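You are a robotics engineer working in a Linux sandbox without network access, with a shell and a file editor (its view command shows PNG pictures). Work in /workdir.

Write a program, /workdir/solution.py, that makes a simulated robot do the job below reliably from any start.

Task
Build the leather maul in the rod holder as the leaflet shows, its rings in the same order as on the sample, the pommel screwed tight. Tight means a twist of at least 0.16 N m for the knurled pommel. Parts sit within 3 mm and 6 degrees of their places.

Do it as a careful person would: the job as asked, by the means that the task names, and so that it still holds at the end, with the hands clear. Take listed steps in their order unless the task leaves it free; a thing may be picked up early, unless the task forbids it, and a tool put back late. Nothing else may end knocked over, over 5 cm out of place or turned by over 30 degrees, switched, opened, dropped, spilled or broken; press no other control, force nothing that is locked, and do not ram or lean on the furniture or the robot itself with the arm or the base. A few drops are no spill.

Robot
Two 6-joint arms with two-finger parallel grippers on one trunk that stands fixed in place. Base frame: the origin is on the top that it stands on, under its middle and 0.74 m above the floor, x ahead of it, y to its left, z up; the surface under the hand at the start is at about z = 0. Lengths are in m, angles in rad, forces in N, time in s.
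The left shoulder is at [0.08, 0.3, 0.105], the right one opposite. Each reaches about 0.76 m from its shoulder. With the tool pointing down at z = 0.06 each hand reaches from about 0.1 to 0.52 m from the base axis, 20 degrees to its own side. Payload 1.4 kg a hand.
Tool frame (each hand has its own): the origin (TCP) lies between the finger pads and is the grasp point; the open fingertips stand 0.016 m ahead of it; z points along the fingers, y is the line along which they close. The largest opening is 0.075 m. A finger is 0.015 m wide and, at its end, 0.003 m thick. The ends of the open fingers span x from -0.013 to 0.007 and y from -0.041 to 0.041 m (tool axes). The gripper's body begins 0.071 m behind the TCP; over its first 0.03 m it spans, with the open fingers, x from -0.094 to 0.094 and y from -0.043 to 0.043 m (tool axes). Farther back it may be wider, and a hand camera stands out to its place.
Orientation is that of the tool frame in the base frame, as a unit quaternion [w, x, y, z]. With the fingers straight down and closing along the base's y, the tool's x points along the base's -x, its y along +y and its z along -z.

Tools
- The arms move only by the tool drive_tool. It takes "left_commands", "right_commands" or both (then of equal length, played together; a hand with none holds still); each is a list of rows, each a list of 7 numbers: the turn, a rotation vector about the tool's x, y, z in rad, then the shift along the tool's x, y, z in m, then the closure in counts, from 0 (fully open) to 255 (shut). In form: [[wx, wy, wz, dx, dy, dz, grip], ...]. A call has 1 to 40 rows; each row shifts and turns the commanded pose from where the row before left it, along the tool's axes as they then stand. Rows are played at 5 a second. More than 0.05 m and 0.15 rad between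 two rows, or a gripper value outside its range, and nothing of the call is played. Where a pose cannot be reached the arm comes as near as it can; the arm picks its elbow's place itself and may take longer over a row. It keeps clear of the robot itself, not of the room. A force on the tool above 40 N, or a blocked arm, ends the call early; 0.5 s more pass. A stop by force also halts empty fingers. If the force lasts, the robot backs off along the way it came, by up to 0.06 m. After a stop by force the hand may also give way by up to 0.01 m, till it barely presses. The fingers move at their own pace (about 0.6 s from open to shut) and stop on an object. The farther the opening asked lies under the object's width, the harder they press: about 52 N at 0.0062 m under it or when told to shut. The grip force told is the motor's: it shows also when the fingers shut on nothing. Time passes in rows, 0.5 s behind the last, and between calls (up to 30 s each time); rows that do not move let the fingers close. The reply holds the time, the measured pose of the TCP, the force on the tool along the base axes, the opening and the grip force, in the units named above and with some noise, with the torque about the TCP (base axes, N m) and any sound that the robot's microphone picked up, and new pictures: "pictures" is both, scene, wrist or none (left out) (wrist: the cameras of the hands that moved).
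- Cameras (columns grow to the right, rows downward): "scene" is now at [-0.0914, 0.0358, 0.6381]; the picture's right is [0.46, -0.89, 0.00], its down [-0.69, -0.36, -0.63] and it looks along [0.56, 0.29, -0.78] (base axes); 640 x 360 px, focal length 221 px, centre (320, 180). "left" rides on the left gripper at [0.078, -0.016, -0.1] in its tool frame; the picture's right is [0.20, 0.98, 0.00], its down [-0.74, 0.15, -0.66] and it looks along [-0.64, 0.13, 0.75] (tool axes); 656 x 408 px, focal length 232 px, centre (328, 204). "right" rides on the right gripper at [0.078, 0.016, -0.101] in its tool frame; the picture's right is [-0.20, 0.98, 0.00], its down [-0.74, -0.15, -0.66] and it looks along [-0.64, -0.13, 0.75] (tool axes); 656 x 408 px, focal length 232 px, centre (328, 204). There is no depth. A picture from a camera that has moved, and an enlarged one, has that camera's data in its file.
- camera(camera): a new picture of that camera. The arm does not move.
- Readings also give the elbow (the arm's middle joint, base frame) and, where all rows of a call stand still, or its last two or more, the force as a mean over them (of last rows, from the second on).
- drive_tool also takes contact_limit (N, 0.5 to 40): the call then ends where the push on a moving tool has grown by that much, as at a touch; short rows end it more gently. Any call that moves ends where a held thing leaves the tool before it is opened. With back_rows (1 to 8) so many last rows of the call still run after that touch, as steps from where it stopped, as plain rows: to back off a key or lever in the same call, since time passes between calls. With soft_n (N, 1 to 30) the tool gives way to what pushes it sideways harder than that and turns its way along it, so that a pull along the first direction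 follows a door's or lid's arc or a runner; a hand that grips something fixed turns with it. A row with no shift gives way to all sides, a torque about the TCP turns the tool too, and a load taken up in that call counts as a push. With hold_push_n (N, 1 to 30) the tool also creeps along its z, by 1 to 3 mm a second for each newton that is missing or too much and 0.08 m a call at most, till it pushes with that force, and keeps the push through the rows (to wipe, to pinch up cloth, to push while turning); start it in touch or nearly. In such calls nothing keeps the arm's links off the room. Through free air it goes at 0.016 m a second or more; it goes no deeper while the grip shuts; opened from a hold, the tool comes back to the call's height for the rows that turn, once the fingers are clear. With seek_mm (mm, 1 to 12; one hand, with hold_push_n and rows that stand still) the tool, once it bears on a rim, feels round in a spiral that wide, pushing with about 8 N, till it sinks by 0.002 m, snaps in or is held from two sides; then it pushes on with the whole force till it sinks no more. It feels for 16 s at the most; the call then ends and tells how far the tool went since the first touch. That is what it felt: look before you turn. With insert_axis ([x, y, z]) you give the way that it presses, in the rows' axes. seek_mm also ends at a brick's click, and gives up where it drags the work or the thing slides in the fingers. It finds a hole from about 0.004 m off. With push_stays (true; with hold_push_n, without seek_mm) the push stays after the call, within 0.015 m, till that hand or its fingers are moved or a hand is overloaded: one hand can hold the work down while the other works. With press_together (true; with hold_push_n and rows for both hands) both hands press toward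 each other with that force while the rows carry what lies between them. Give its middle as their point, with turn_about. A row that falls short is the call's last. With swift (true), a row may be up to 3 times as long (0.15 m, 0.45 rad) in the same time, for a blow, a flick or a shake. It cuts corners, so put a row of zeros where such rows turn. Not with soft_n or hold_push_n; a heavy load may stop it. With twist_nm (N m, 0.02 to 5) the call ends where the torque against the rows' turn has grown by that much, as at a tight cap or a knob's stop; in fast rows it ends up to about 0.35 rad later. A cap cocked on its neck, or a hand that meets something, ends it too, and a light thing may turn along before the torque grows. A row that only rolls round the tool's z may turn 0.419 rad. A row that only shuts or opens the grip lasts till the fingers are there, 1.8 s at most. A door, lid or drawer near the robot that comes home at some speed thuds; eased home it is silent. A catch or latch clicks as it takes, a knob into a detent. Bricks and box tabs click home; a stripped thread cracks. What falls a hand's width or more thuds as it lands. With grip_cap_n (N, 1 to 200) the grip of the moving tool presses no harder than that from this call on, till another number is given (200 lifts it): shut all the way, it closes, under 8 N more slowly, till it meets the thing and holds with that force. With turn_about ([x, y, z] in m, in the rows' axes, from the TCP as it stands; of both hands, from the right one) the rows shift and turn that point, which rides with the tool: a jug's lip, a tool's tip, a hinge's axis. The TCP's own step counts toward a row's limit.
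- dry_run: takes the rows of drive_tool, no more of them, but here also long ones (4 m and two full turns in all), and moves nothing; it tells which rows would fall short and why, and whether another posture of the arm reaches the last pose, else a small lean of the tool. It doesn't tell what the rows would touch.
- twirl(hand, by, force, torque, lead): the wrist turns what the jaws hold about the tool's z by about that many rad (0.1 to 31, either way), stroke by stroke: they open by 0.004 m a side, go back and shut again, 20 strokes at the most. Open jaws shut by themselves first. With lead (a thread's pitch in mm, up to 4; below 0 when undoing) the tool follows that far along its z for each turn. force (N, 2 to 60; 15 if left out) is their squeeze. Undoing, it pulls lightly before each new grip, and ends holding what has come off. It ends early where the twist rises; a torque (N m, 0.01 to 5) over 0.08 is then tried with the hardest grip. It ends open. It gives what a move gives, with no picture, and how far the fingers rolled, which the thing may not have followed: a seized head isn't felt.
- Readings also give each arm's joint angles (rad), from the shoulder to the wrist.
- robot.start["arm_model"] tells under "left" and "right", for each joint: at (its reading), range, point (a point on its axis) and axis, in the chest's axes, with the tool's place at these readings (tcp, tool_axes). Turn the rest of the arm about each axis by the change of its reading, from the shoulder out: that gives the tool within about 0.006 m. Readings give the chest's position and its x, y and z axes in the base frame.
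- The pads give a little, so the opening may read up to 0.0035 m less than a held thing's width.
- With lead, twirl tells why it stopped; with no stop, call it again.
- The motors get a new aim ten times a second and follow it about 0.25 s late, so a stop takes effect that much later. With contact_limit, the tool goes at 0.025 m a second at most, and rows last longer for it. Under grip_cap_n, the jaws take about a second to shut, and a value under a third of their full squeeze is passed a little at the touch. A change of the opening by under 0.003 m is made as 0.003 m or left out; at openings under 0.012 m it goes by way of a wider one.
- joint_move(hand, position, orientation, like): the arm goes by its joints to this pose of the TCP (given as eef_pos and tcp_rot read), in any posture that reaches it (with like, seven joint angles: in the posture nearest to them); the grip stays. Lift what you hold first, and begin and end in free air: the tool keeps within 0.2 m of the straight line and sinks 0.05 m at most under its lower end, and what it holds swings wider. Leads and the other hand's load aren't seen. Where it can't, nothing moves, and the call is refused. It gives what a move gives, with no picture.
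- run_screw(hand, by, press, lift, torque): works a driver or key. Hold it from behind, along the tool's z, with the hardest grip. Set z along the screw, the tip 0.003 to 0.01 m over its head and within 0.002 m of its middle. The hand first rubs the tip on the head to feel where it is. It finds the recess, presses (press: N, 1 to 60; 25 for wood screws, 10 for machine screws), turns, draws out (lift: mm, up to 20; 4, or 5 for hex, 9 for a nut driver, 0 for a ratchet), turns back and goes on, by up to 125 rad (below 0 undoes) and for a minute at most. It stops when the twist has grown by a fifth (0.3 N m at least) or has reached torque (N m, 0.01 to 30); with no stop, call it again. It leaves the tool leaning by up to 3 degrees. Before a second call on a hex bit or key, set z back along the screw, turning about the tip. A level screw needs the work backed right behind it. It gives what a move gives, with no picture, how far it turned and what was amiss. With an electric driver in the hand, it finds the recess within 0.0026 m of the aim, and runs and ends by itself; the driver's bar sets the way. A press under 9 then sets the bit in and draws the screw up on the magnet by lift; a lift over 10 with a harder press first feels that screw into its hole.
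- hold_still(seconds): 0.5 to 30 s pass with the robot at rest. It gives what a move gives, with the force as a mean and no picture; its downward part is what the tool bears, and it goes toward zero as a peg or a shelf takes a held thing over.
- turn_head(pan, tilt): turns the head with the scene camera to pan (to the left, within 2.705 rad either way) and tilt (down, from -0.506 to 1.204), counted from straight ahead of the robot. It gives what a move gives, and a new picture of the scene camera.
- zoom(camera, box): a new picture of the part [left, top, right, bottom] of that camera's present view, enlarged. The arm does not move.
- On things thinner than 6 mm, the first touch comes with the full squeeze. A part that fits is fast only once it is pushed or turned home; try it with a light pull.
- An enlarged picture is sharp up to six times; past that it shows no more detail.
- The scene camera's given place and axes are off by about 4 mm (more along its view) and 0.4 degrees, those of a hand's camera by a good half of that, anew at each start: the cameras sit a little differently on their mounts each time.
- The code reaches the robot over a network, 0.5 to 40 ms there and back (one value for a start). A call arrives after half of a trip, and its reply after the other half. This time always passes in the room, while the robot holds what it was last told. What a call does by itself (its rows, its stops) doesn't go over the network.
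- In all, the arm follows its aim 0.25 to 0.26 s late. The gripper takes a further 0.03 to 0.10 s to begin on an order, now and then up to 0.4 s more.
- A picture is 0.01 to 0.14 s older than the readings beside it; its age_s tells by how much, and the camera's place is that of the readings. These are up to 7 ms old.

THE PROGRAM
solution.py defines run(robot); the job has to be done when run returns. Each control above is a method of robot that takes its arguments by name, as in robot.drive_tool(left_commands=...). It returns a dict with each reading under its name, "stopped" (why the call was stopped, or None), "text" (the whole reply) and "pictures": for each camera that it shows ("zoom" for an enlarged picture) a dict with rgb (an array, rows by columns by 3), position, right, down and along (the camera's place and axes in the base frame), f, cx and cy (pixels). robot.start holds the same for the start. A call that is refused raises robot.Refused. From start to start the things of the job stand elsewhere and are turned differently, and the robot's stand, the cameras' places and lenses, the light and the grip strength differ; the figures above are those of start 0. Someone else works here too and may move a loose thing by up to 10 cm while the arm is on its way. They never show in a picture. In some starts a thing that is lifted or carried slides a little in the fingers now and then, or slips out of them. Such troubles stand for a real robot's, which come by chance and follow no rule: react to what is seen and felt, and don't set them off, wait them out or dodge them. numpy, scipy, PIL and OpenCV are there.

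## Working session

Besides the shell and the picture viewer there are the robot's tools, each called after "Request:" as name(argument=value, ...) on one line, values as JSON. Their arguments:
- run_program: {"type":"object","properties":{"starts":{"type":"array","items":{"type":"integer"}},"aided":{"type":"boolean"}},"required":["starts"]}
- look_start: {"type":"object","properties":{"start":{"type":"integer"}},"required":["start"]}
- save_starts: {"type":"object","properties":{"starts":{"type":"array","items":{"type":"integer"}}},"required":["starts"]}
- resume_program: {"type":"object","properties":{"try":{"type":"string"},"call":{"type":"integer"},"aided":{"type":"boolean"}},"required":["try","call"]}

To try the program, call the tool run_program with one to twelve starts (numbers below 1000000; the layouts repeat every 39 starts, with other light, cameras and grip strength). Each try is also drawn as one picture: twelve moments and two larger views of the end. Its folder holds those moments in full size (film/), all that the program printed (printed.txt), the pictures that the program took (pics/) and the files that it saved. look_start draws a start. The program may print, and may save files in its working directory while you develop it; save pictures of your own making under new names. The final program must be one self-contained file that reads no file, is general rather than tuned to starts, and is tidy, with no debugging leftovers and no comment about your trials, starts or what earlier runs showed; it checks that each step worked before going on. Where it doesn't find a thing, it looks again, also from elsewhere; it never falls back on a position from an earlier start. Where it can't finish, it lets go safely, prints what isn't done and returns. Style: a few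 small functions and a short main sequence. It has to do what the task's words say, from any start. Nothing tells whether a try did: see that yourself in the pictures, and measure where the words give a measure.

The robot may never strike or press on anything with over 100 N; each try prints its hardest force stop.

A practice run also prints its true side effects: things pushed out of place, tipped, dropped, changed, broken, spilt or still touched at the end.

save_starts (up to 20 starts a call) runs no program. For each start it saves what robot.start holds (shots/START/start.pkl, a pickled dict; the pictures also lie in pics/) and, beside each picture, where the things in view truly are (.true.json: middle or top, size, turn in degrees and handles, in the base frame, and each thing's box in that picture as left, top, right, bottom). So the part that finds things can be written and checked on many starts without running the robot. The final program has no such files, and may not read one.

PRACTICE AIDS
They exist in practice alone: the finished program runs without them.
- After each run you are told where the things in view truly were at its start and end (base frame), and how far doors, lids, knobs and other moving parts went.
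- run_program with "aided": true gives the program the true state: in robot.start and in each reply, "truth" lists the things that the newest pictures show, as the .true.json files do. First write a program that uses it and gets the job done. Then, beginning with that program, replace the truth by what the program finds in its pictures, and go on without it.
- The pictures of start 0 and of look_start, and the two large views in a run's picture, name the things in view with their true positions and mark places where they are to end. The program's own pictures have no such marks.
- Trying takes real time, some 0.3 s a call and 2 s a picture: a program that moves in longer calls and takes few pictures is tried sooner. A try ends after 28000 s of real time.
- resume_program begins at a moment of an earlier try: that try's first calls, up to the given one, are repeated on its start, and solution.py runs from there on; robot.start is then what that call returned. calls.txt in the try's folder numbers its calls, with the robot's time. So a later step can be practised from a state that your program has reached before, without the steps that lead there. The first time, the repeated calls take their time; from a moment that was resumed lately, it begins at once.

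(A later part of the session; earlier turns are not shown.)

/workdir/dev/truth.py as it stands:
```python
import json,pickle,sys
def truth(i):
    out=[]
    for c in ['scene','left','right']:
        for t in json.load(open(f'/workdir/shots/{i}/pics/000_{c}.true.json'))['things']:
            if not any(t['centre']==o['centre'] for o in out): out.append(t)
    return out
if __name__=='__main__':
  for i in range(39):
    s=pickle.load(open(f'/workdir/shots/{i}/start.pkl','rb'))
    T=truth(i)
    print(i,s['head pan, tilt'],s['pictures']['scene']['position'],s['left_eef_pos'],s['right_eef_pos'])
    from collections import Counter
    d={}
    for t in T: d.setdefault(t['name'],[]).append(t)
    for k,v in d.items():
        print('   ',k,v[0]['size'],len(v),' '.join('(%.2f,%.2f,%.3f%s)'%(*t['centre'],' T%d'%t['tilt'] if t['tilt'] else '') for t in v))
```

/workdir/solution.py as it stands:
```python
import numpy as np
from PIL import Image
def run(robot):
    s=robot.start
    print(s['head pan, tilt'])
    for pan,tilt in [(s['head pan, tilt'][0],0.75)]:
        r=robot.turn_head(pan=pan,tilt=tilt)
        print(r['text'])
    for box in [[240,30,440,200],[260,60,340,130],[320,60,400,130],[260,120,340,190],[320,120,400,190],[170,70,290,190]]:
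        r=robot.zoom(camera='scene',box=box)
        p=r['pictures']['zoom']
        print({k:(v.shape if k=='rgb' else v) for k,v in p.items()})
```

Request:
run_program(starts=[1])

```text
start 1: the program ran to its end; ended at 2 s after 7 calls; force stops 0; side effects: none; picture: runs/004_start1/film.png
truly, at the start (base frame, m): rod holder middle [0.31, -0.143, 0.016], turned -90.0 degrees; maul rod middle [0.181, 0.225, 0.114], turned 19.0 degrees; rawhide disc middle [0.437, 0.228, 0.015], turned 137.0 degrees; rawhide disc middle [0.121, 0.087, 0.008], turned -174.0 degrees; rawhide disc middle [0.254, 0.002, 0.017], turned -90.0 degrees; rawhide disc middle [0.329, 0.137, 0.017], turned -90.0 degrees; rawhide disc middle [0.329, 0.047, 0.017], turned -90.0 degrees; brass collar middle [0.309, 0.226, 0.012], turned -179.0 degrees; leather ring middle [0.34, -0.318, 0.014], turned 16.0 degrees; leather ring middle [0.343, -0.551, 0.005], turned 160.0 degrees; leather ring middle [0.15, -0.197, 0.005], turned -155.0 degrees; leather ring middle [0.452, -0.113, 0.005], turned 27.0 degrees; leather ring middle [0.232, -0.567, 0.005], turned -178.0 degrees; leather ring middle [0.213, -0.278, 0.011], turned 31.0 degrees; leather ring middle [0.354, -0.474, 0.014], turned 65.0 degrees; leather ring middle [0.391, -0.401, 0.014], turned -102.0 degrees
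truly, at the end (base frame, m): rod holder middle [0.31, -0.143, 0.016], turned -90.0 degrees; maul rod middle [0.181, 0.225, 0.114], turned 19.0 degrees; rawhide disc middle [0.437, 0.228, 0.015], turned 137.0 degrees; rawhide disc middle [0.121, 0.087, 0.008], turned -174.0 degrees; rawhide disc middle [0.254, 0.002, 0.017], turned -90.0 degrees; rawhide disc middle [0.329, 0.137, 0.017], turned -90.0 degrees; rawhide disc middle [0.329, 0.047, 0.017], turned -90.0 degrees; brass collar middle [0.309, 0.226, 0.012], turned -179.0 degrees; leather ring middle [0.34, -0.318, 0.014], turned 16.0 degrees; leather ring middle [0.343, -0.551, 0.005], turned 160.0 degrees; leather ring middle [0.15, -0.197, 0.005], turned -155.0 degrees; leather ring middle [0.452, -0.113, 0.005], turned 27.0 degrees; leather ring middle [0.232, -0.567, 0.005], turned -178.0 degrees; leather ring middle [0.213, -0.278, 0.011], turned 31.0 degrees; leather ring middle [0.354, -0.474, 0.014], turned 65.0 degrees; leather ring middle [0.391, -0.401, 0.014], turned -102.0 degrees
[-0.182, 1.038]
time: 1.2
left_eef_pos: [0.3982, 0.2932, 0.1156]
left_tcp_rot: [-0.003, -0.004, 1.0, -0.008]
left_ft_force: [0.2, -0.4, 0.2]
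left_torque: [0.01, -0.01, -0.02]
left_gripper_width: 0.075
left_finger_force: 0.0
left_joint angles: [0.01, 0.436, 0.0, 1.33, 1.382, 1.555, 0.019]
left_elbow: [0.192, 0.2989, 0.344]
right_eef_pos: [0.3986, -0.2936, 0.1226]
right_tcp_rot: [-0.007, 0.002, 1.0, 0.007]
right_ft_force: [-0.2, 0.6, -0.3]
right_torque: [0.03, -0.02, 0.02]
right_gripper_width: 0.075
right_finger_force: 0.1
right_joint angles: [0.01, 0.449, 0.0, 1.286, 1.421, 1.557, 0.014]
right_elbow: [0.194, -0.299, 0.343]
chest position: [-0.0001, 0.0001, 0.1051]
chest axes: [[1.0, 0.0, 0.0], [0.0, 1.0, 0.0], [0.0, 0.0, 1.0]]
head pan, tilt: [-0.182, 0.75]
{'position': array([-0.0764, -0.0154,  0.6489]), 'right': array([-0.1808, -0.9835,  0.    ]), 'down': array([-0.671 ,  0.1234, -0.7311]), 'along': array([ 0.7191, -0.1322, -0.6822]), 'f': 515.7, 'cx': 277.6, 'cy': 317.6, 'age_s': 0.047, 'rgb': (360, 640, 3)}
{'position': array([-0.0764, -0.0154,  0.6489]), 'right': array([-0.1808, -0.9835,  0.    ]), 'down': array([-0.671 ,  0.1234, -0.7312]), 'along': array([ 0.7191, -0.1322, -0.6822]), 'f': 1252.4, 'cx': 422.9, 'cy': 617.1, 'age_s': 0.03, 'rgb': (360, 640, 3)}
{'position': array([-0.0764, -0.0154,  0.6489]), 'right': array([-0.1808, -0.9835,  0.    ]), 'down': array([-0.671 ,  0.1233, -0.7312]), 'along': array([ 0.7191, -0.1322, -0.6822]), 'f': 1252.4, 'cx': 114.3, 'cy': 617.1, 'age_s': 0.037, 'rgb': (360, 640, 3)}
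{'position': array([-0.0764, -0.0154,  0.6489]), 'right': array([-0.1808, -0.9835,  0.    ]), 'down': array([-0.671 ,  0.1233, -0.7312]), 'along': array([ 0.7191, -0.1322, -0.6822]), 'f': 1252.4, 'cx': 422.9, 'cy': 308.6, 'age_s': 0.021, 'rgb': (360, 640, 3)}
{'position': array([-0.0764, -0.0154,  0.6489]), 'right': array([-0.1808, -0.9835,  0.    ]), 'down': array([-0.671 ,  0.1233, -0.7312]), 'along': array([ 0.7191, -0.1322, -0.6822]), 'f': 1252.4, 'cx': 114.3, 'cy': 308.6, 'age_s': 0.037, 'rgb': (360, 640, 3)}
{'position': array([-0.0764, -0.0154,  0.6489]), 'right': array([-0.1808, -0.9835,  0.    ]), 'down': array([-0.6709,  0.1233, -0.7312]), 'along': array([ 0.7191, -0.1322, -0.6822]), 'f': 730.5, 'cx': 590.0, 'cy': 330.0, 'age_s': 0.021, 'rgb': (360, 640, 3)}
```

```bash
cd /workdir; ls runs/004_start1 runs/004_start1/*; cat runs/004_start1/calls.txt; python3 dev/truth.py | tail -84; cat > dev/mont.py <<'E'
import sys,cv2,numpy as np
def mont(files,out,cols=2,scale=1.0,label=True):
    ims=[cv2.imread(f) if isinstance(f,str) else f for f in files]
    h=max(i.shape[0] for i in ims); w=max(i.shape[1] for i in ims)
    rows=(len(ims)+cols-1)//cols
    M=np.zeros((rows*h,cols*w,3),np.uint8)
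    for k,i in enumerate(ims):
        i=i.copy()
        if label and isinstance(files[k],str): cv2.putText(i,'/'.join(files[k].split('/')[-3:]).replace('pics/',''),(3,14),0,0.5,(0,255,255),1)
        M[k//cols*h:k//cols*h+i.shape[0],k%cols*w:k%cols*w+i.shape[1]]=i
    if scale!=1: M=cv2.resize(M,None,fx=scale,fy=scale,interpolation=cv2.INTER_AREA if scale<1 else cv2.INTER_CUBIC)
    cv2.imwrite(out,M)
if __name__=='__main__':
    mont(sys.argv[4:],sys.argv[1],int(sys.argv[2]),float(sys.argv[3]))
E
python3 dev/mont.py /tmp/m.png 2 1.3 runs/004_start1/pics/*zoom*.png
```

```text
runs/004_start1/calls.txt
runs/004_start1/film.png
runs/004_start1/printed.txt
runs/004_start1/solution.py

runs/004_start1:
calls.txt
film
film.png
pics
printed.txt
solution.py

runs/004_start1/film:
00_0s.png
01_0s.png
02_0s.png
03_1s.png
04_1s.png
05_1s.png
06_1s.png
07_1s.png
08_1s.png
09_2s.png
10_2s.png
11_2s.png

runs/004_start1/pics:
000_left.json
000_left.png
000_right.json
000_right.png
000_scene.json
000_scene.png
001_scene.json
001_scene.png
002_zoom.json
002_zoom.png
003_zoom.json
003_zoom.png
004_zoom.json
004_zoom.png
005_zoom.json
005_zoom.png
006_zoom.json
006_zoom.png
007_zoom.json
007_zoom.png
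1 1.2 s turn_head
2 1.3 s zoom
3 1.4 s zoom
4 1.4 s zoom
5 1.4 s zoom
6 1.5 s zoom
7 1.5 s zoom
    maul rod [0.052, 0.052, 0.228] 1 (0.42,0.58,0.114)
    rawhide disc [0.056, 0.056, 0.016] 4 (0.48,0.43,0.008) (0.17,0.07,0.008) (0.23,0.58,0.008) (0.33,0.35,0.017)
    brass collar [0.042, 0.042, 0.009] 1 (0.34,0.63,0.005)
    leather ring [0.033, 0.033, 0.01] 9 (0.13,-0.04,0.005) (0.42,-0.09,0.014) (0.51,-0.12,0.005) (0.29,-0.01,0.014) (0.38,0.02,0.014) (0.33,-0.25,0.005) (0.11,-0.15,0.005) (0.28,-0.13,0.014) (0.43,-0.27,0.005)
25 [0.18, 0.941] [-0.0873  0.0132  0.635 ] [0.3889, 0.2201, 0.1247] [0.3061, -0.2946, 0.1241]
    rod holder [0.12, 0.12, 0.032] 1 (0.31,0.06,0.016)
    maul rod [0.052, 0.052, 0.228] 1 (0.48,0.35,0.114)
    rawhide disc [0.056, 0.056, 0.016] 5 (0.29,0.48,0.008) (0.45,0.54,0.008) (0.25,0.20,0.017) (0.33,0.34,0.017) (0.33,0.25,0.017)
    brass collar [0.042, 0.042, 0.009] 1 (0.57,0.46,0.005)
    leather ring [0.033, 0.033, 0.01] 8 (0.43,0.01,0.005) (0.24,-0.15,0.014) (0.09,-0.11,0.005) (0.46,-0.25,0.012 T31) (0.25,-0.09,0.014) (0.19,-0.04,0.005) (0.42,-0.14,0.014) (0.41,-0.08,0.014)
26 [0.473, 0.873] [-0.0907  0.0354  0.6401] [0.3979, 0.2929, 0.1149] [0.307, -0.2938, 0.1242]
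    rod holder [0.12, 0.12, 0.032] 1 (0.31,0.16,0.016)
    maul rod [0.052, 0.052, 0.228] 1 (0.34,0.63,0.016 T96)
    rawhide disc [0.056, 0.056, 0.016] 5 (0.15,0.42,0.008) (0.45,0.43,0.014 T13) (0.25,0.30,0.017) (0.27,0.51,0.017) (0.33,0.35,0.017)
    brass collar [0.042, 0.042, 0.009] 1 (0.50,0.54,0.005)
    leather ring [0.033, 0.033, 0.01] 8 (0.23,-0.06,0.014) (0.39,-0.18,0.014) (0.30,-0.11,0.014) (0.24,0.05,0.014) (0.39,-0.10,0.014) (0.39,0.01,0.014) (0.16,-0.01,0.005) (0.33,0.00,0.014)
27 [0.108, 0.944] [-0.0867  0.008   0.6347] [0.3975, 0.2935, 0.1176] [0.3062, -0.2936, 0.1249]
    rod holder [0.12, 0.12, 0.032] 1 (0.31,0.16,0.016)
    maul rod [0.052, 0.052, 0.228] 1 (0.43,0.40,0.123)
    rawhide disc [0.056, 0.056, 0.016] 4 (0.31,0.53,0.016 T17) (0.25,0.30,0.017) (0.33,0.44,0.017) (0.33,0.35,0.017)
    brass collar [0.042, 0.042, 0.009] 1 (0.43,0.61,0.005)
    leather ring [0.033, 0.033, 0.01] 9 (0.49,-0.12,0.005) (0.19,0.07,0.005) (0.42,-0.10,0.014) (0.42,0.01,0.014) (0.33,-0.00,0.014) (0.31,-0.26,0.005) (0.26,0.05,0.014) (0.26,-0.07,0.014) (0.41,-0.21,0.012 T28)
28 [-0.094, 0.876] [-0.0827 -0.0073  0.6399] [0.3885, 0.221, 0.1242] [0.3064, -0.2938, 0.1242]
    rod holder [0.12, 0.12, 0.032] 1 (0.31,0.06,0.016)
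    maul rod [0.052, 0.052, 0.228] 1 (0.47,0.33,0.114)
    rawhide disc [0.056, 0.056, 0.016] 5 (0.31,0.42,0.017) (0.20,0.30,0.013 T11) (0.25,0.20,0.017) (0.48,0.47,0.008) (0.33,0.25,0.017)
    leather ring [0.033, 0.033, 0.01] 9 (0.14,0.05,0.005) (0.28,-0.16,0.014) (0.35,-0.06,0.014) (0.41,-0.13,0.014) (0.14,-0.21,0.005) (0.29,-0.28,0.014) (0.15,-0.29,0.005) (0.26,-0.09,0.014) (0.17,-0.14,0.005)
29 [-0.164, 1.164] [-0.1017 -0.0096  0.6201] [0.3973, 0.293, 0.1135] [0.3975, -0.2938, 0.1213]
    rod holder [0.12, 0.12, 0.032] 1 (0.31,-0.14,0.016)
    maul rod [0.052, 0.052, 0.228] 1 (0.16,0.09,0.114)
    rawhide disc [0.056, 0.056, 0.016] 5 (0.32,0.22,0.017) (0.07,0.14,0.008) (0.25,0.00,0.017) (0.45,0.23,0.014 T14) (0.33,0.05,0.017)
    brass collar [0.042, 0.042, 0.009] 1 (0.49,0.10,0.005)
    leather ring [0.033, 0.033, 0.01] 8 (0.47,-0.55,0.005) (0.46,-0.25,0.005) (0.35,-0.28,0.014) (0.31,-0.56,0.005) (0.26,-0.37,0.014) (0.51,-0.48,0.005) (0.15,-0.49,0.005) (0.44,-0.08,0.005)
30 [0.026, 1.038] [-0.0922  0.0018  0.628 ] [0.398, 0.2975, 0.1209] [0.3977, -0.2936, 0.1227]
    rod holder [0.12, 0.12, 0.032] 1 (0.31,-0.14,0.016)
    maul rod [0.052, 0.052, 0.228] 1 (0.37,0.28,0.114)
    rawhide disc [0.056, 0.056, 0.016] 5 (0.09,0.07,0.008) (0.24,0.17,0.017) (0.25,0.00,0.017) (0.31,0.18,0.017) (0.33,0.05,0.017)
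    brass collar [0.042, 0.042, 0.009] 1 (0.46,0.09,0.009 T14)
    leather ring [0.033, 0.033, 0.01] 8 (0.41,-0.36,0.014) (0.23,-0.24,0.011 T23) (0.45,-0.20,0.005) (0.30,-0.29,0.014) (0.46,-0.56,0.005) (0.49,-0.45,0.005) (0.12,-0.17,0.005) (0.41,-0.42,0.014)
31 [0.48, 1.103] [-0.1038  0.0293  0.6239] [0.3984, 0.2933, 0.1145] [0.3066, -0.2936, 0.1235]
    rod holder [0.12, 0.12, 0.032] 1 (0.31,0.21,0.016)
    maul rod [0.052, 0.052, 0.228] 1 (0.57,0.56,0.035 T90)
    rawhide disc [0.056, 0.056, 0.016] 5 (0.23,0.51,0.017) (0.45,0.68,0.008) (0.25,0.35,0.017) (0.25,0.43,0.017) (0.33,0.40,0.017)
    leather ring [0.033, 0.033, 0.01] 9 (0.16,-0.01,0.005) (0.16,0.15,0.005) (0.13,-0.09,0.005) (0.44,0.09,0.013 T33) (0.33,-0.21,0.005) (0.50,-0.08,0.005) (0.44,-0.03,0.013 T32) (0.17,0.07,0.005) (0.27,-0.10,0.014)
32 [0.557, 1.007] [-0.1007  0.0369  0.6303] [0.3986, 0.2936, 0.1165] [0.3057, -0.2943, 0.1248]
    rod holder [0.12, 0.12, 0.032] 1 (0.31,0.21,0.016)
    maul rod [0.052, 0.052, 0.228] 1 (0.45,0.59,0.114)
    rawhide disc [0.056, 0.056, 0.016] 4 (0.27,0.54,0.017) (0.25,0.35,0.017) (0.10,0.46,0.008) (0.33,0.40,0.017)
    brass collar [0.042, 0.042, 0.009] 1 (0.41,0.43,0.014)
    leather ring [0.033, 0.033, 0.01] 9 (0.40,0.02,0.014) (0.26,0.10,0.014) (0.28,0.04,0.014) (0.46,0.01,0.005) (0.32,-0.19,0.005) (0.22,-0.20,0.005) (0.18,-0.11,0.005) (0.43,-0.14,0.014) (0.16,-0.02,0.005)
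33 [0.068, 1.014] [-0.0907  0.0048  0.6298] [0.3981, 0.2932, 0.116] [0.3061, -0.2941, 0.1241]
    rod holder [0.12, 0.12, 0.032] 1 (0.31,0.16,0.016)
    maul rod [0.052, 0.052, 0.228] 1 (0.41,0.42,0.123)
    rawhide disc [0.056, 0.056, 0.016] 5 (0.28,0.57,0.008) (0.50,0.60,0.008) (0.25,0.30,0.017) (0.33,0.44,0.017) (0.33,0.35,0.017)
    leather ring [0.033, 0.033, 0.01] 9 (0.37,-0.17,0.014) (0.39,-0.08,0.014) (0.17,0.08,0.005) (0.43,-0.25,0.005) (0.29,-0.17,0.014) (0.45,-0.03,0.010 T19) (0.32,-0.25,0.005) (0.23,0.02,0.014) (0.36,-0.01,0.014)
34 [0.274, 0.984] [-0.0914  0.0193  0.6319] [0.3984, 0.2927, 0.116] [0.306, -0.2935, 0.1242]
    rod holder [0.12, 0.12, 0.032] 1 (0.31,0.21,0.016)
    maul rod [0.052, 0.052, 0.228] 1 (0.30,0.48,0.123)
    rawhide disc [0.056, 0.056, 0.016] 5 (0.42,0.66,0.008) (0.19,0.47,0.013 T10) (0.25,0.35,0.017) (0.28,0.57,0.017 T20) (0.33,0.40,0.017)
    brass collar [0.042, 0.042, 0.009] 1 (0.43,0.42,0.014)
    leather ring [0.033, 0.033, 0.01] 8 (0.44,0.17,0.005) (0.35,-0.21,0.005) (0.26,0.05,0.014) (0.15,0.08,0.005) (0.35,0.07,0.014) (0.45,0.05,0.012 T27) (0.50,-0.09,0.005) (0.23,-0.11,0.014)
35 [0.518, 0.967] [-0.0971  0.0358  0.6331] [0.3975, 0.2938, 0.1158] [0.3065, -0.2945, 0.1238]
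    rod holder [0.12, 0.12, 0.032] 1 (0.31,0.21,0.016)
    maul rod [0.052, 0.052, 0.228] 1 (0.54,0.42,0.017 T95)
    rawhide disc [0.056, 0.056, 0.016] 4 (0.10,0.56,0.008) (0.25,0.35,0.017) (0.37,0.70,0.008) (0.33,0.40,0.017)
    brass collar [0.042, 0.042, 0.009] 1 (0.33,0.49,0.014)
    leather ring [0.033, 0.033, 0.01] 9 (0.51,-0.21,0.005) (0.37,0.07,0.014) (0.15,0.10,0.005) (0.38,-0.13,0.014) (0.47,0.14,0.005) (0.29,-0.21,0.005) (0.14,0.00,0.005) (0.18,-0.06,0.005) (0.30,-0.05,0.014)
36 [0.325, 1.047] [-0.0962  0.0215  0.6275] [0.398, 0.2934, 0.1163] [0.3066, -0.2948, 0.124]
    rod holder [0.12, 0.12, 0.032] 1 (0.26,0.21,0.016)
    maul rod [0.052, 0.052, 0.228] 1 (0.30,0.68,0.016 T96)
    rawhide disc [0.056, 0.056, 0.016] 5 (0.04,0.45,0.008) (0.16,0.45,0.014 T14) (0.20,0.35,0.017) (0.45,0.63,0.008) (0.28,0.40,0.017)
    brass collar [0.042, 0.042, 0.009] 1 (0.40,0.47,0.010 T17)
    leather ring [0.033, 0.033, 0.01] 8 (0.16,-0.20,0.005) (0.36,0.15,0.005) (0.27,0.02,0.014) (0.17,0.08,0.012 T30) (0.43,-0.12,0.005) (0.38,-0.22,0.005) (0.26,-0.15,0.014) (0.13,0.01,0.005)
37 [0.387, 1.002] [-0.095   0.0265  0.6306] [0.3974, 0.293, 0.115] [0.307, -0.2943, 0.124]
    rod holder [0.12, 0.12, 0.032] 1 (0.31,0.16,0.016)
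    maul rod [0.052, 0.052, 0.228] 1 (0.44,0.55,0.114)
    rawhide disc [0.056, 0.056, 0.016] 5 (0.22,0.51,0.017) (0.25,0.39,0.017) (0.25,0.30,0.017) (0.31,0.62,0.008) (0.33,0.35,0.017)
    brass collar [0.042, 0.042, 0.009] 1 (0.33,0.48,0.014)
    leather ring [0.033, 0.033, 0.01] 8 (0.28,-0.24,0.005) (0.15,0.12,0.005) (0.48,-0.22,0.005) (0.33,-0.01,0.014) (0.46,0.20,0.005) (0.09,-0.16,0.005) (0.37,-0.10,0.014) (0.50,-0.10,0.005)
38 [0.178, 0.855] [-0.0825  0.0138  0.6415] [0.3991, 0.2928, 0.1157] [0.3066, -0.2938, 0.1234]
    rod holder [0.12, 0.12, 0.032] 1 (0.31,0.11,0.016)
    maul rod [0.052, 0.052, 0.228] 1 (0.47,0.42,0.114)
    rawhide disc [0.056, 0.056, 0.016] 5 (0.30,0.47,0.017 T19) (0.46,0.55,0.008) (0.25,0.25,0.017) (0.33,0.39,0.017) (0.33,0.30,0.017)
    leather ring [0.033, 0.033, 0.01] 9 (0.20,-0.21,0.005) (0.23,-0.06,0.014) (0.40,-0.28,0.005) (0.17,-0.04,0.005) (0.33,-0.32,0.005) (0.38,-0.12,0.014) (0.51,-0.31,0.005) (0.46,0.05,0.005) (0.24,-0.30,0.005)
```

View /tmp/m.png

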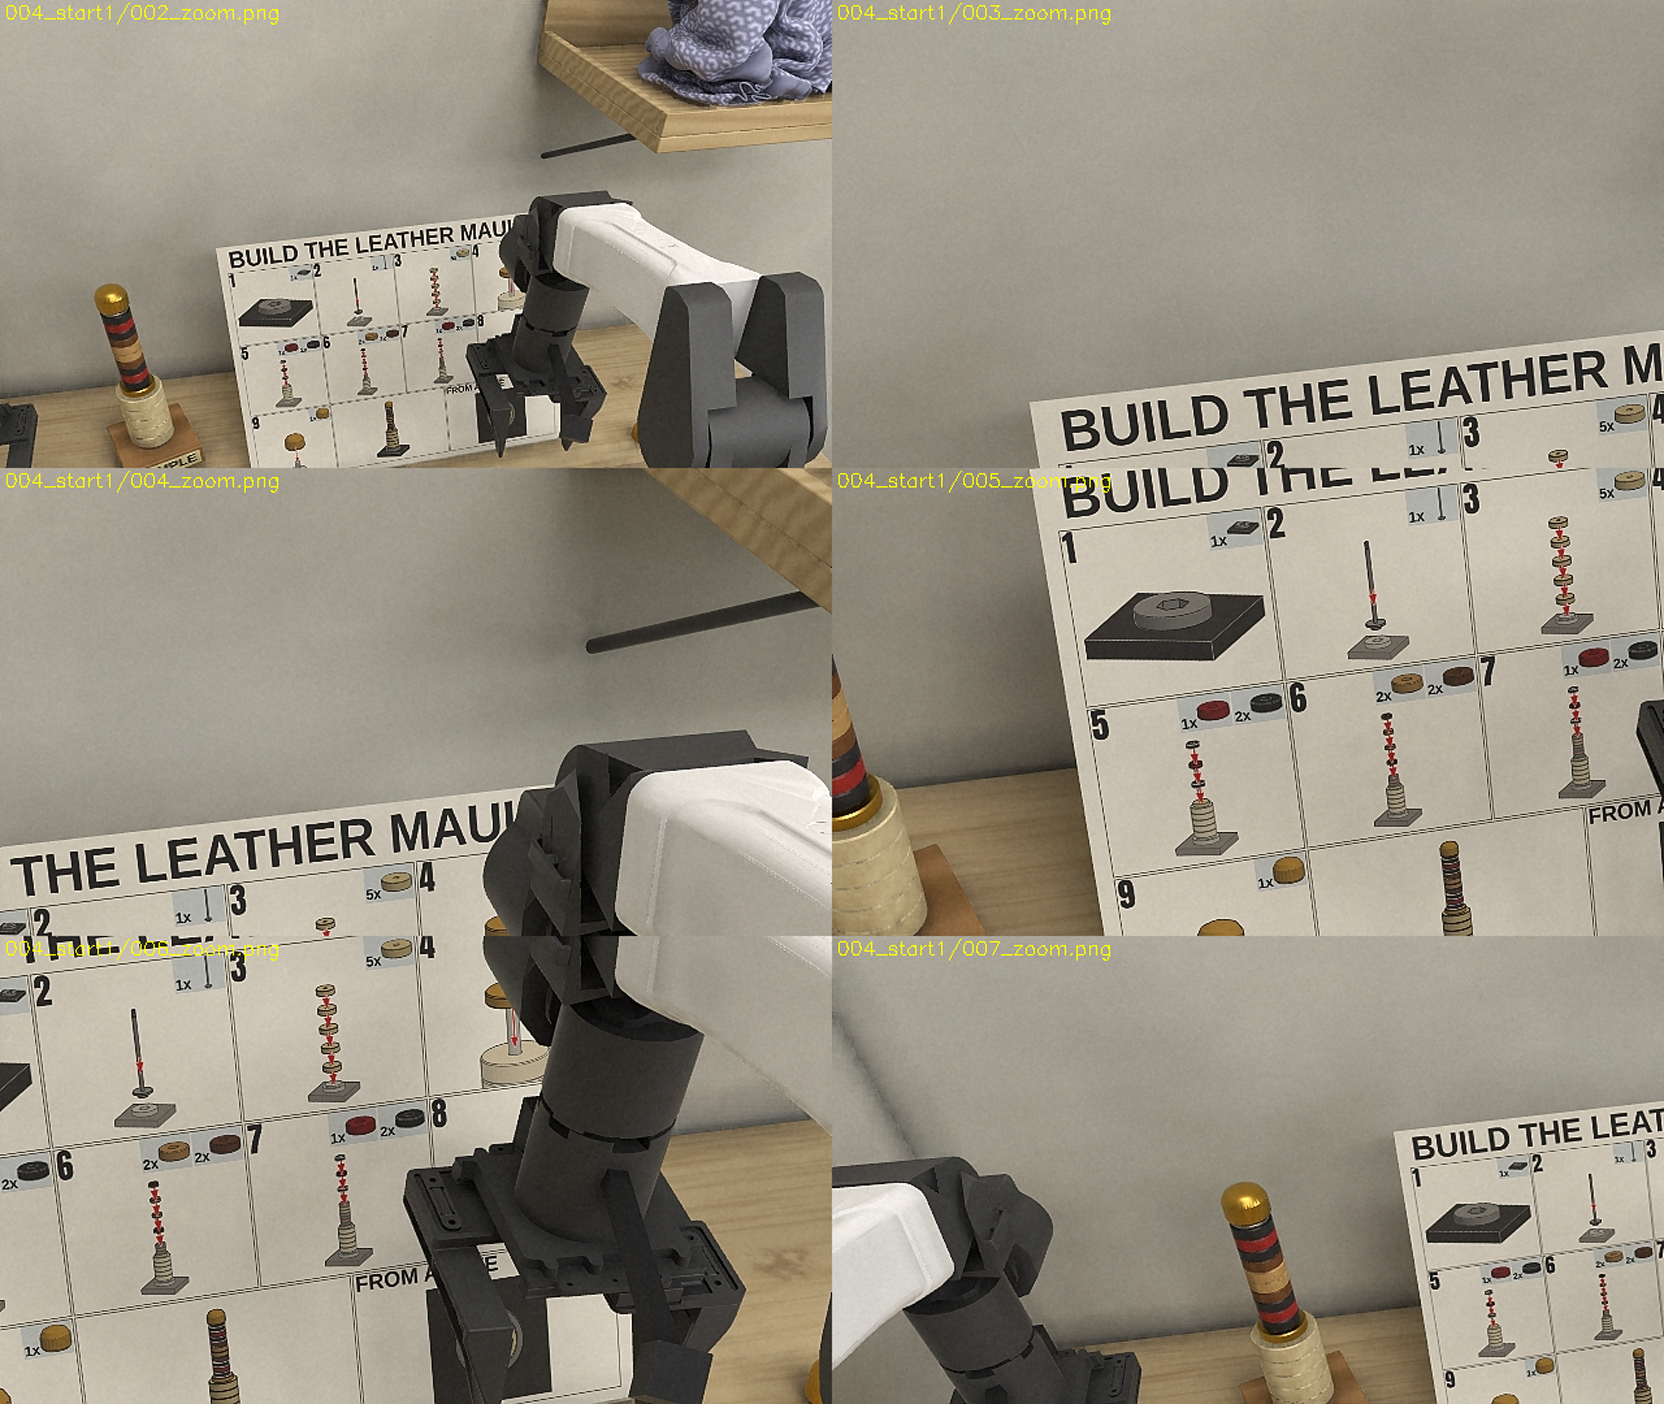

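```bash
cd /workdir; python3 dev/mont.py /tmp/m.png 3 1 $(for i in 2 3 4 5 7 10 14 18 22 28 31 36; do echo shots/$i/pics/000_scene.png; done)
```

```text
(no output)
```

View /tmp/m.png

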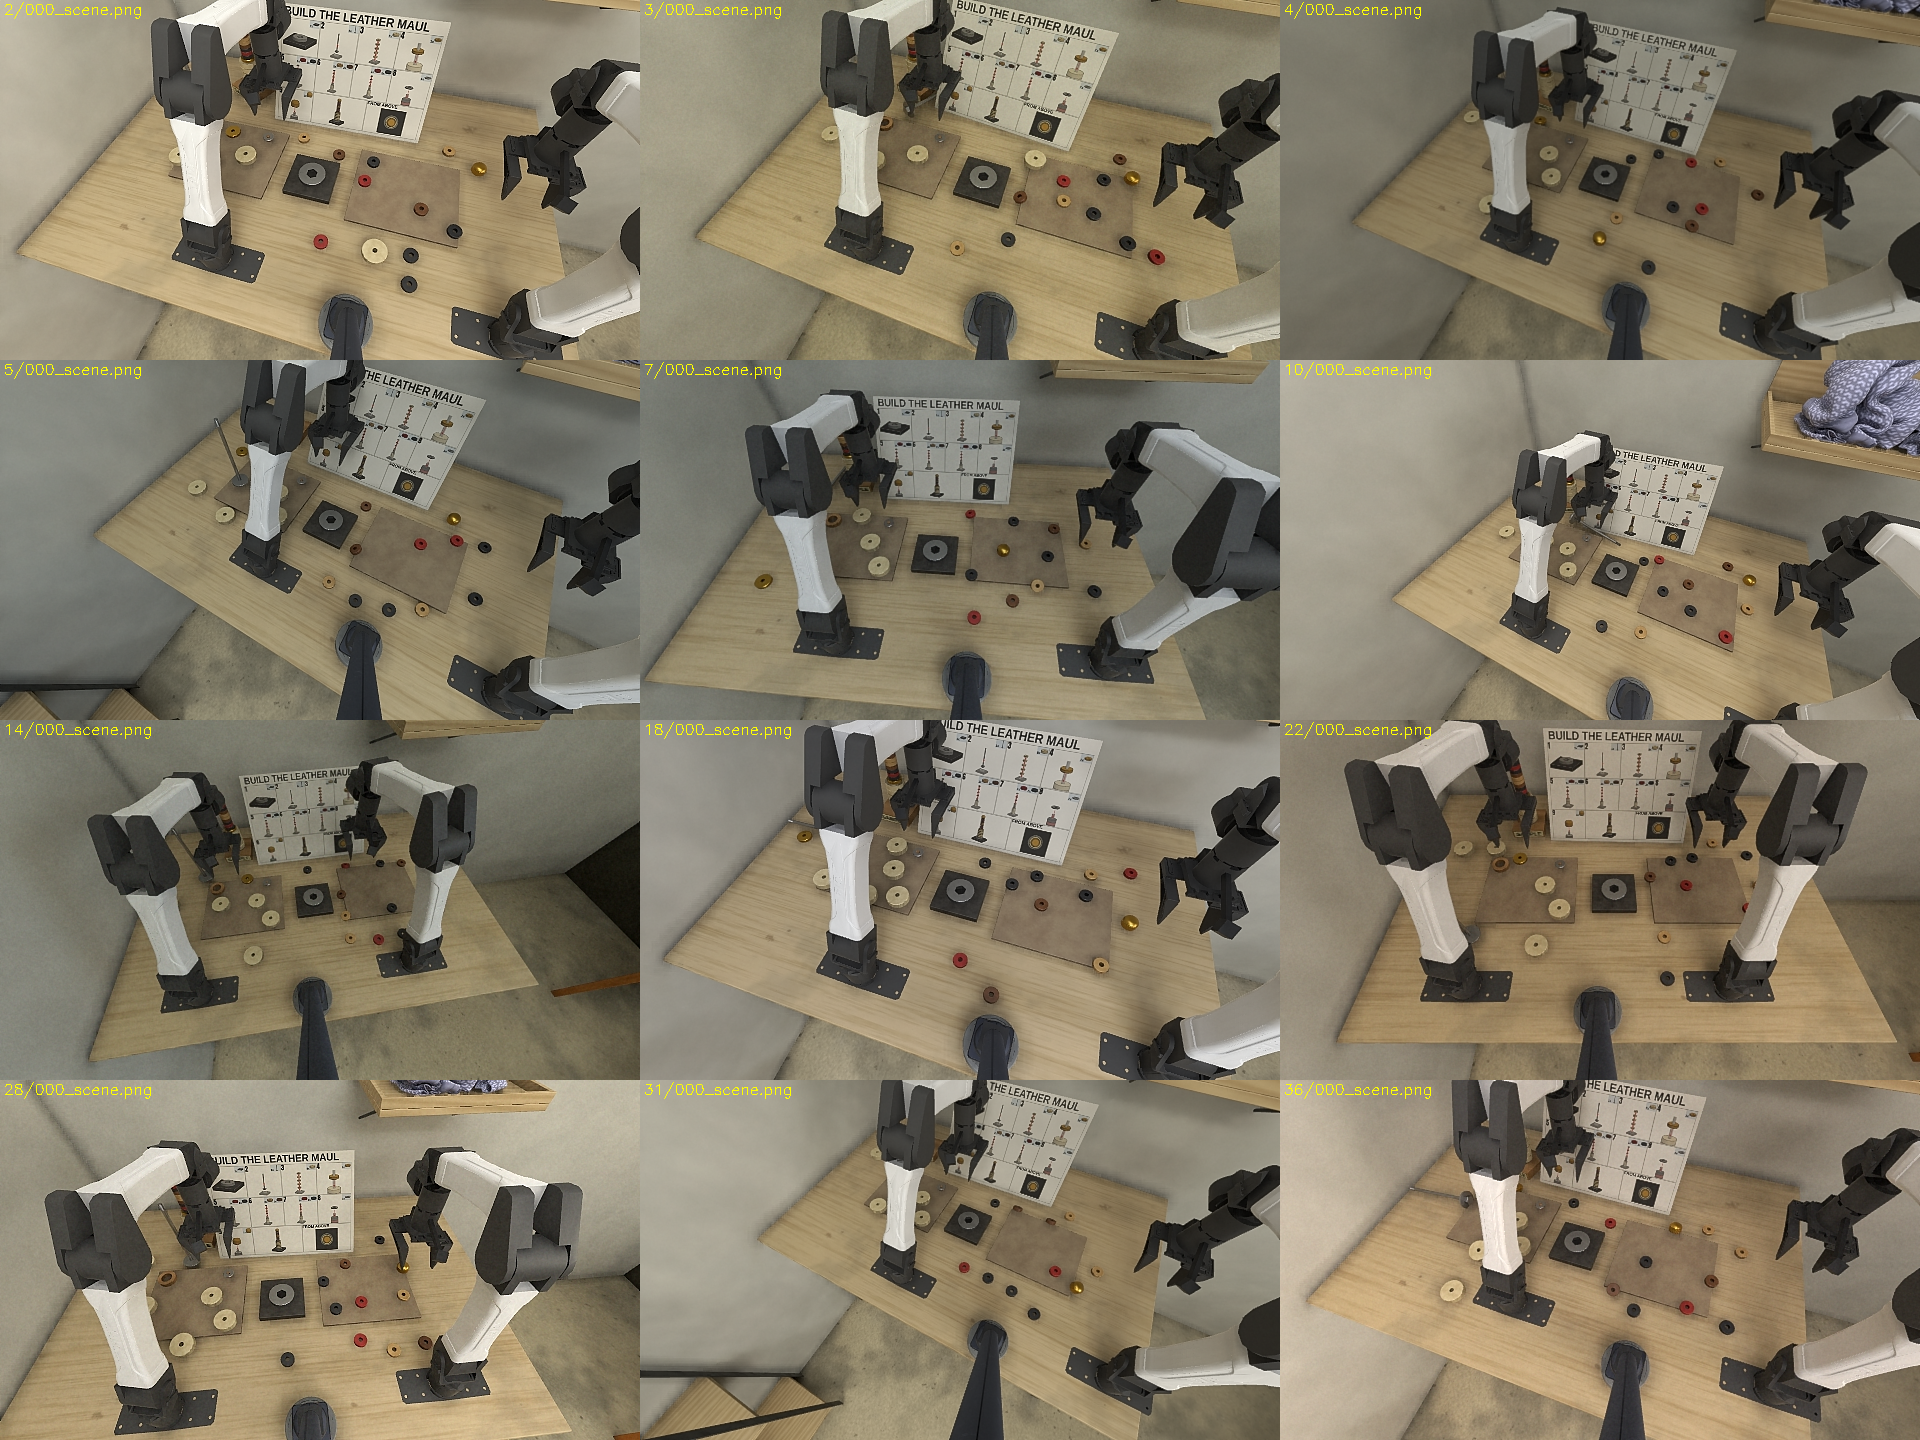

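View /workdir/runs/004_start1/film.png

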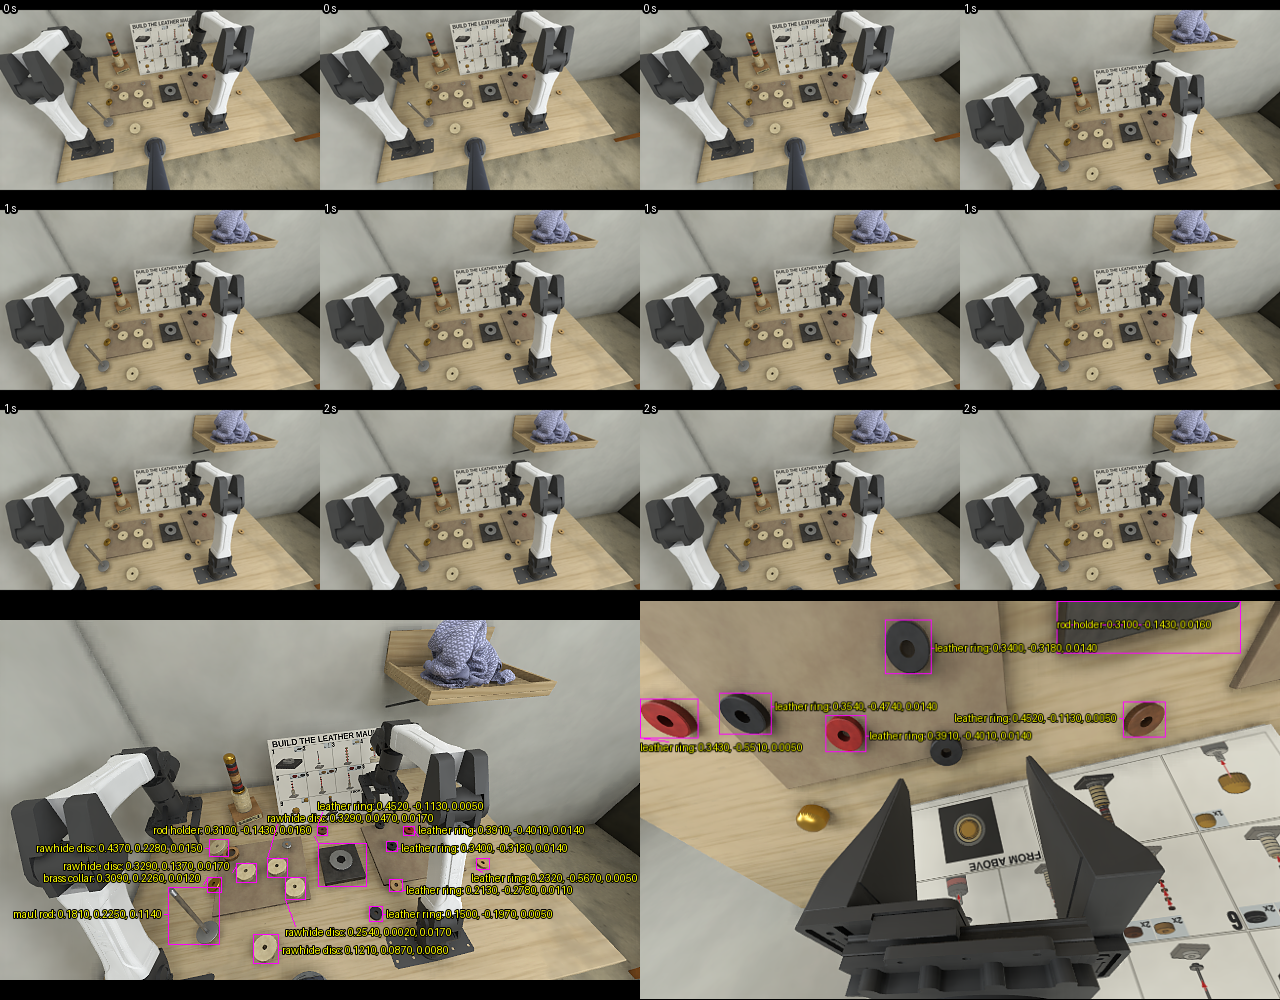

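```bash
cd /workdir
cat > dev/kin.py <<'E'
import numpy as np
from scipy.spatial.transform import Rotation as Rot
def rotv(v): return Rot.from_rotvec(v).as_matrix()
def logm(R): return Rot.from_matrix(R).as_rotvec()
def qmat(q): return Rot.from_quat([q[1],q[2],q[3],q[0]]).as_matrix()
def matq(R):
    x,y,z,w=Rot.from_matrix(R).as_quat(); return [w,x,y,z]
DOWN=np.diag([-1.,1,-1])
def tool(yaw,pitch,roll=0.):
    """pitch: lean of the fingers from straight down toward heading yaw"""
    return rotv([0,0,yaw])@rotv([0,-pitch,0])@DOWN@rotv([0,0,roll])
class Kin:
    def __init__(s,start,hand):
        m=start['arm_model'][hand]; s.idx=[0,1,3,4,5,6]
        c=np.array(start['chest position'])
        s.at=np.array(m['at'])[s.idx]; s.rng=np.array(m['range'])[s.idx]
        s.pt=np.array(m['point'])[s.idx]+c; s.ax=np.array(m['axis'])[s.idx]
        s.ax/=np.linalg.norm(s.ax,axis=1)[:,None]
        s.tcp=np.array(m['tcp'])+c; s.R=Rot.from_matrix(np.array(m['tool_axes']).T).as_matrix()
    def fk(s,q):
        R=np.eye(3); t=np.zeros(3); P=[];A=[]
        for p,a,d in zip(s.pt,s.ax,q-s.at):
            P.append(R@p+t);A.append(R@a)
            r=rotv(a*d); t=t+R@(p-r@p); R=R@r
        return R@s.tcp+t,R@s.R,np.array(P),np.array(A)
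    def ik(s,p,R,q,margin=0.0):
        q=np.array(q,float)
        for i in range(60):
            t,M,P,A=s.fk(q)
            e=np.r_[p-t,0.3*logm(R@M.T)]
            if np.linalg.norm(e)<1e-4: break
            J=np.vstack([np.cross(A,t-P).T,0.3*A.T])
            d=np.linalg.solve(J.T@J+1e-4*np.eye(6),J.T@e)
            q=np.clip(q+d*min(1,0.5/np.abs(d).max()),s.rng[:,0]+margin,s.rng[:,1]-margin)
        return q,np.linalg.norm(e)
E
python3 - <<'E'
import sys;sys.path.insert(0,'dev')
from kin import *
import pickle
np.set_printoptions(precision=3,suppress=True)
s=pickle.load(open('shots/0/start.pkl','rb'))
k=Kin(s,'left')
print(k.fk(k.at)[:2], qmat(s['left_tcp_rot']))
for pitch in [0,10,20,30,45,60,90]:
    print('pitch',pitch)
    for z in [0.01,0.1,0.2,0.25,0.28,0.32,0.4]:
        ok=[r for r in np.arange(0.06,0.8,0.02) if k.ik(np.array([0.06+r,0.3,z]),tool(0,np.radians(pitch)),k.at)[1]<1e-3]
        print('   z',z,(round(min(ok),2),round(max(ok),2)) if ok else None,end=';')
    print()
for q in [[0,-0.8,2.2,0.8,1.57,0],[0,-1.2,2.4,0.8,1.57,0],[0,-1.0,1.8,1.4,1.57,0]]:
    print(k.fk(np.array(q))[:3])
E
```

```text
(array([0.398, 0.293, 0.116]), array([[-1.   , -0.003, -0.01 ],
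       [-0.003,  1.   , -0.014],
       [ 0.01 , -0.014, -1.   ]])) [[-1.    -0.004 -0.01 ]
 [-0.004  1.    -0.014]
 [ 0.01  -0.014 -1.   ]]
pitch 0
   z 0.01 (np.float64(0.06), np.float64(0.46));   z 0.1 (np.float64(0.06), np.float64(0.4));   z 0.2 None;   z 0.25 None;   z 0.28 None;   z 0.32 None;   z 0.4 None;
pitch 10
   z 0.01 (np.float64(0.06), np.float64(0.5));   z 0.1 (np.float64(0.06), np.float64(0.46));   z 0.2 (np.float64(0.16), np.float64(0.34));   z 0.25 None;   z 0.28 None;   z 0.32 None;   z 0.4 None;
pitch 20
   z 0.01 (np.float64(0.06), np.float64(0.54));   z 0.1 (np.float64(0.06), np.float64(0.52));   z 0.2 (np.float64(0.12), np.float64(0.44));   z 0.25 (np.float64(0.2), np.float64(0.34));   z 0.28 None;   z 0.32 None;   z 0.4 None;
pitch 30
   z 0.01 (np.float64(0.06), np.float64(0.6));   z 0.1 (np.float64(0.06), np.float64(0.56));   z 0.2 (np.float64(0.08), np.float64(0.5));   z 0.25 (np.float64(0.14), np.float64(0.44));   z 0.28 (np.float64(0.18), np.float64(0.4));   z 0.32 None;   z 0.4 None;
pitch 45
   z 0.01 (np.float64(0.14), np.float64(0.66));   z 0.1 (np.float64(0.08), np.float64(0.62));   z 0.2 (np.float64(0.06), np.float64(0.58));   z 0.25 (np.float64(0.08), np.float64(0.54));   z 0.28 (np.float64(0.1), np.float64(0.5));   z 0.32 (np.float64(0.14), np.float64(0.46));   z 0.4 None;
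pitch 60
   z 0.01 (np.float64(0.28), np.float64(0.7));   z 0.1 (np.float64(0.16), np.float64(0.7));   z 0.2 (np.float64(0.06), np.float64(0.64));   z 0.25 (np.float64(0.06), np.float64(0.62));   z 0.28 (np.float64(0.06), np.float64(0.6));   z 0.32 (np.float64(0.06), np.float64(0.56));   z 0.4 (np.float64(0.14), np.float64(0.44));
pitch 90
   z 0.01 (np.float64(0.52), np.float64(0.76));   z 0.1 (np.float64(0.34), np.float64(0.76));   z 0.2 (np.float64(0.22), np.float64(0.74));   z 0.25 (np.float64(0.18), np.float64(0.74));   z 0.28 (np.float64(0.14), np.float64(0.72));   z 0.32 (np.float64(0.06), np.float64(0.7));   z 0.4 (np.float64(0.06), np.float64(0.64));
(array([0.29 , 0.3  , 0.213]), array([[-0.589,  0.001,  0.808],
       [ 0.   ,  1.   , -0.001],
       [-0.808, -0.   , -0.589]]), array([[ 0.06 ,  0.3  ,  0.064],
       [ 0.08 ,  0.3  ,  0.105],
       [-0.11 ,  0.3  ,  0.289],
       [ 0.122,  0.3  ,  0.39 ],
       [ 0.205,  0.3  ,  0.378],
       [ 0.21 ,  0.3  ,  0.325]]))
(array([0.241, 0.3  , 0.205]), array([[-0.416,  0.001,  0.909],
       [ 0.   ,  1.   , -0.001],
       [-0.909, -0.   , -0.416]]), array([[ 0.06 ,  0.3  ,  0.064],
       [ 0.08 ,  0.3  ,  0.105],
       [-0.166,  0.3  ,  0.2  ],
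       [ 0.04 ,  0.3  ,  0.345],
       [ 0.124,  0.3  ,  0.35 ],
       [ 0.14 ,  0.3  ,  0.3  ]]))
(array([0.16 , 0.3  , 0.284]), array([[-0.589,  0.001,  0.808],
       [ 0.   ,  1.   , -0.001],
       [-0.808, -0.   , -0.589]]), array([[ 0.06 ,  0.3  ,  0.064],
       [ 0.08 ,  0.3  ,  0.105],
       [-0.142,  0.3  ,  0.247],
       [-0.008,  0.3  ,  0.461],
       [ 0.075,  0.3  ,  0.45 ],
       [ 0.08 ,  0.3  ,  0.397]]))
```

```bash
cd /workdir; cat > dev/lib0.py <<'E'
np.set_printoptions(precision=4,suppress=True,linewidth=160)
class Arm:
    def __init__(s,robot,hand):
        s.robot=robot;s.hand=hand;s.kin=Kin(robot.start,hand);s.grip=0
        s.read(robot.start); s.cp,s.cR=s.p.copy(),s.R.copy()
    def read(s,r):
        h=s.hand;s.last=r
        s.p=np.array(r[h+'_eef_pos']);s.R=qmat(r[h+'_tcp_rot']);s.q=np.array(r[h+'_joint angles'])[s.kin.idx]
        s.F=np.array(r[h+'_ft_force']);s.w=r[h+'_gripper_width']
    def rows(s,p,R,step=0.04,n=None):
        dr=logm(s.cR.T@R)
        n=n or max(1,int(np.ceil(max(np.linalg.norm(p-s.cp)/step,np.linalg.norm(dr)/0.13))))
        rows=[];M=s.cR
        for i in range(n):
            rows.append([*(dr/n),*(M.T@(p-s.cp)/n),s.grip]); M=M@rotv(dr/n)
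        s.cp,s.cR=np.array(p,float),R
        return [[float(v) for v in r] for r in rows]
    def go(s,p,R=None,step=0.04,n=None,still=0,say=True,**kw):
        R=s.cR if R is None else R
        rows=s.rows(np.array(p,float),R,step,n)+[[0,0,0,0,0,0,s.grip]]*still
        r=s.robot.drive_tool(**{s.hand+'_commands':rows},**kw); s.read(r)
        if say: print(s.hand,'t',r['time'],'cmd',s.cp,'err mm',np.round((s.p-s.cp)*1e3,1),'deg',np.round(np.degrees(logm(s.R@s.cR.T)),1),'F',s.F,'w',s.w,r['stopped'])
        return r
def proj(pic,P):
    d=np.asarray(P)-pic['position']; z=d@pic['along']
    return np.stack([pic['cx']+pic['f']*(d@pic['right'])/z,pic['cy']+pic['f']*(d@pic['down'])/z],-1)
def zoom_at(robot,cam,pic,P,k):
    u,v=proj(pic,P);h,w=pic['rgb'].shape[:2]
    u=np.clip(u,w/k/2,w-w/k/2);v=np.clip(v,h/k/2,h-h/k/2)
    return robot.zoom(camera=cam,box=[float(u-w/k/2),float(v-h/k/2),float(u+w/k/2),float(v+h/k/2)])['pictures']['zoom']
E
cat > dev/e1.py <<'E'
def run(robot):
    L,R=Arm(robot,'left'),Arm(robot,'right')
    d=np.radians
    for a,y in((L,.3),(R,-.3)):
        r=a.go([0.36,y,0.30],tool(0,d(45)))
        print(r['text'])
        a.go(a.cp,n=2)
        a.go(a.cp,n=2)
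        a.go([0.2,y,0.32],tool(0,d(55)))
    r=robot.turn_head(pan=0.0,tilt=0.8)
    pic=r['pictures']['scene']
    T=robot.start['truth']
    H=np.array([t['centre'] for t in T if t['name']=='rod holder'][0])
    zoom_at(robot,'scene',pic,H+[0.28,0,0.15],3.2)
    zoom_at(robot,'scene',pic,H+[0.27,0.28,0.13],3.5)
    zoom_at(robot,'scene',pic,H,6)
    zoom_at(robot,'scene',pic,H+[0.07,0.25,0],4)
    zoom_at(robot,'scene',pic,H+[0.05,-0.25,0],3)
    print(robot.start['truth'][0])
E
cat dev/kin.py dev/lib0.py dev/e1.py > solution.py
```

```text
(no output)
```

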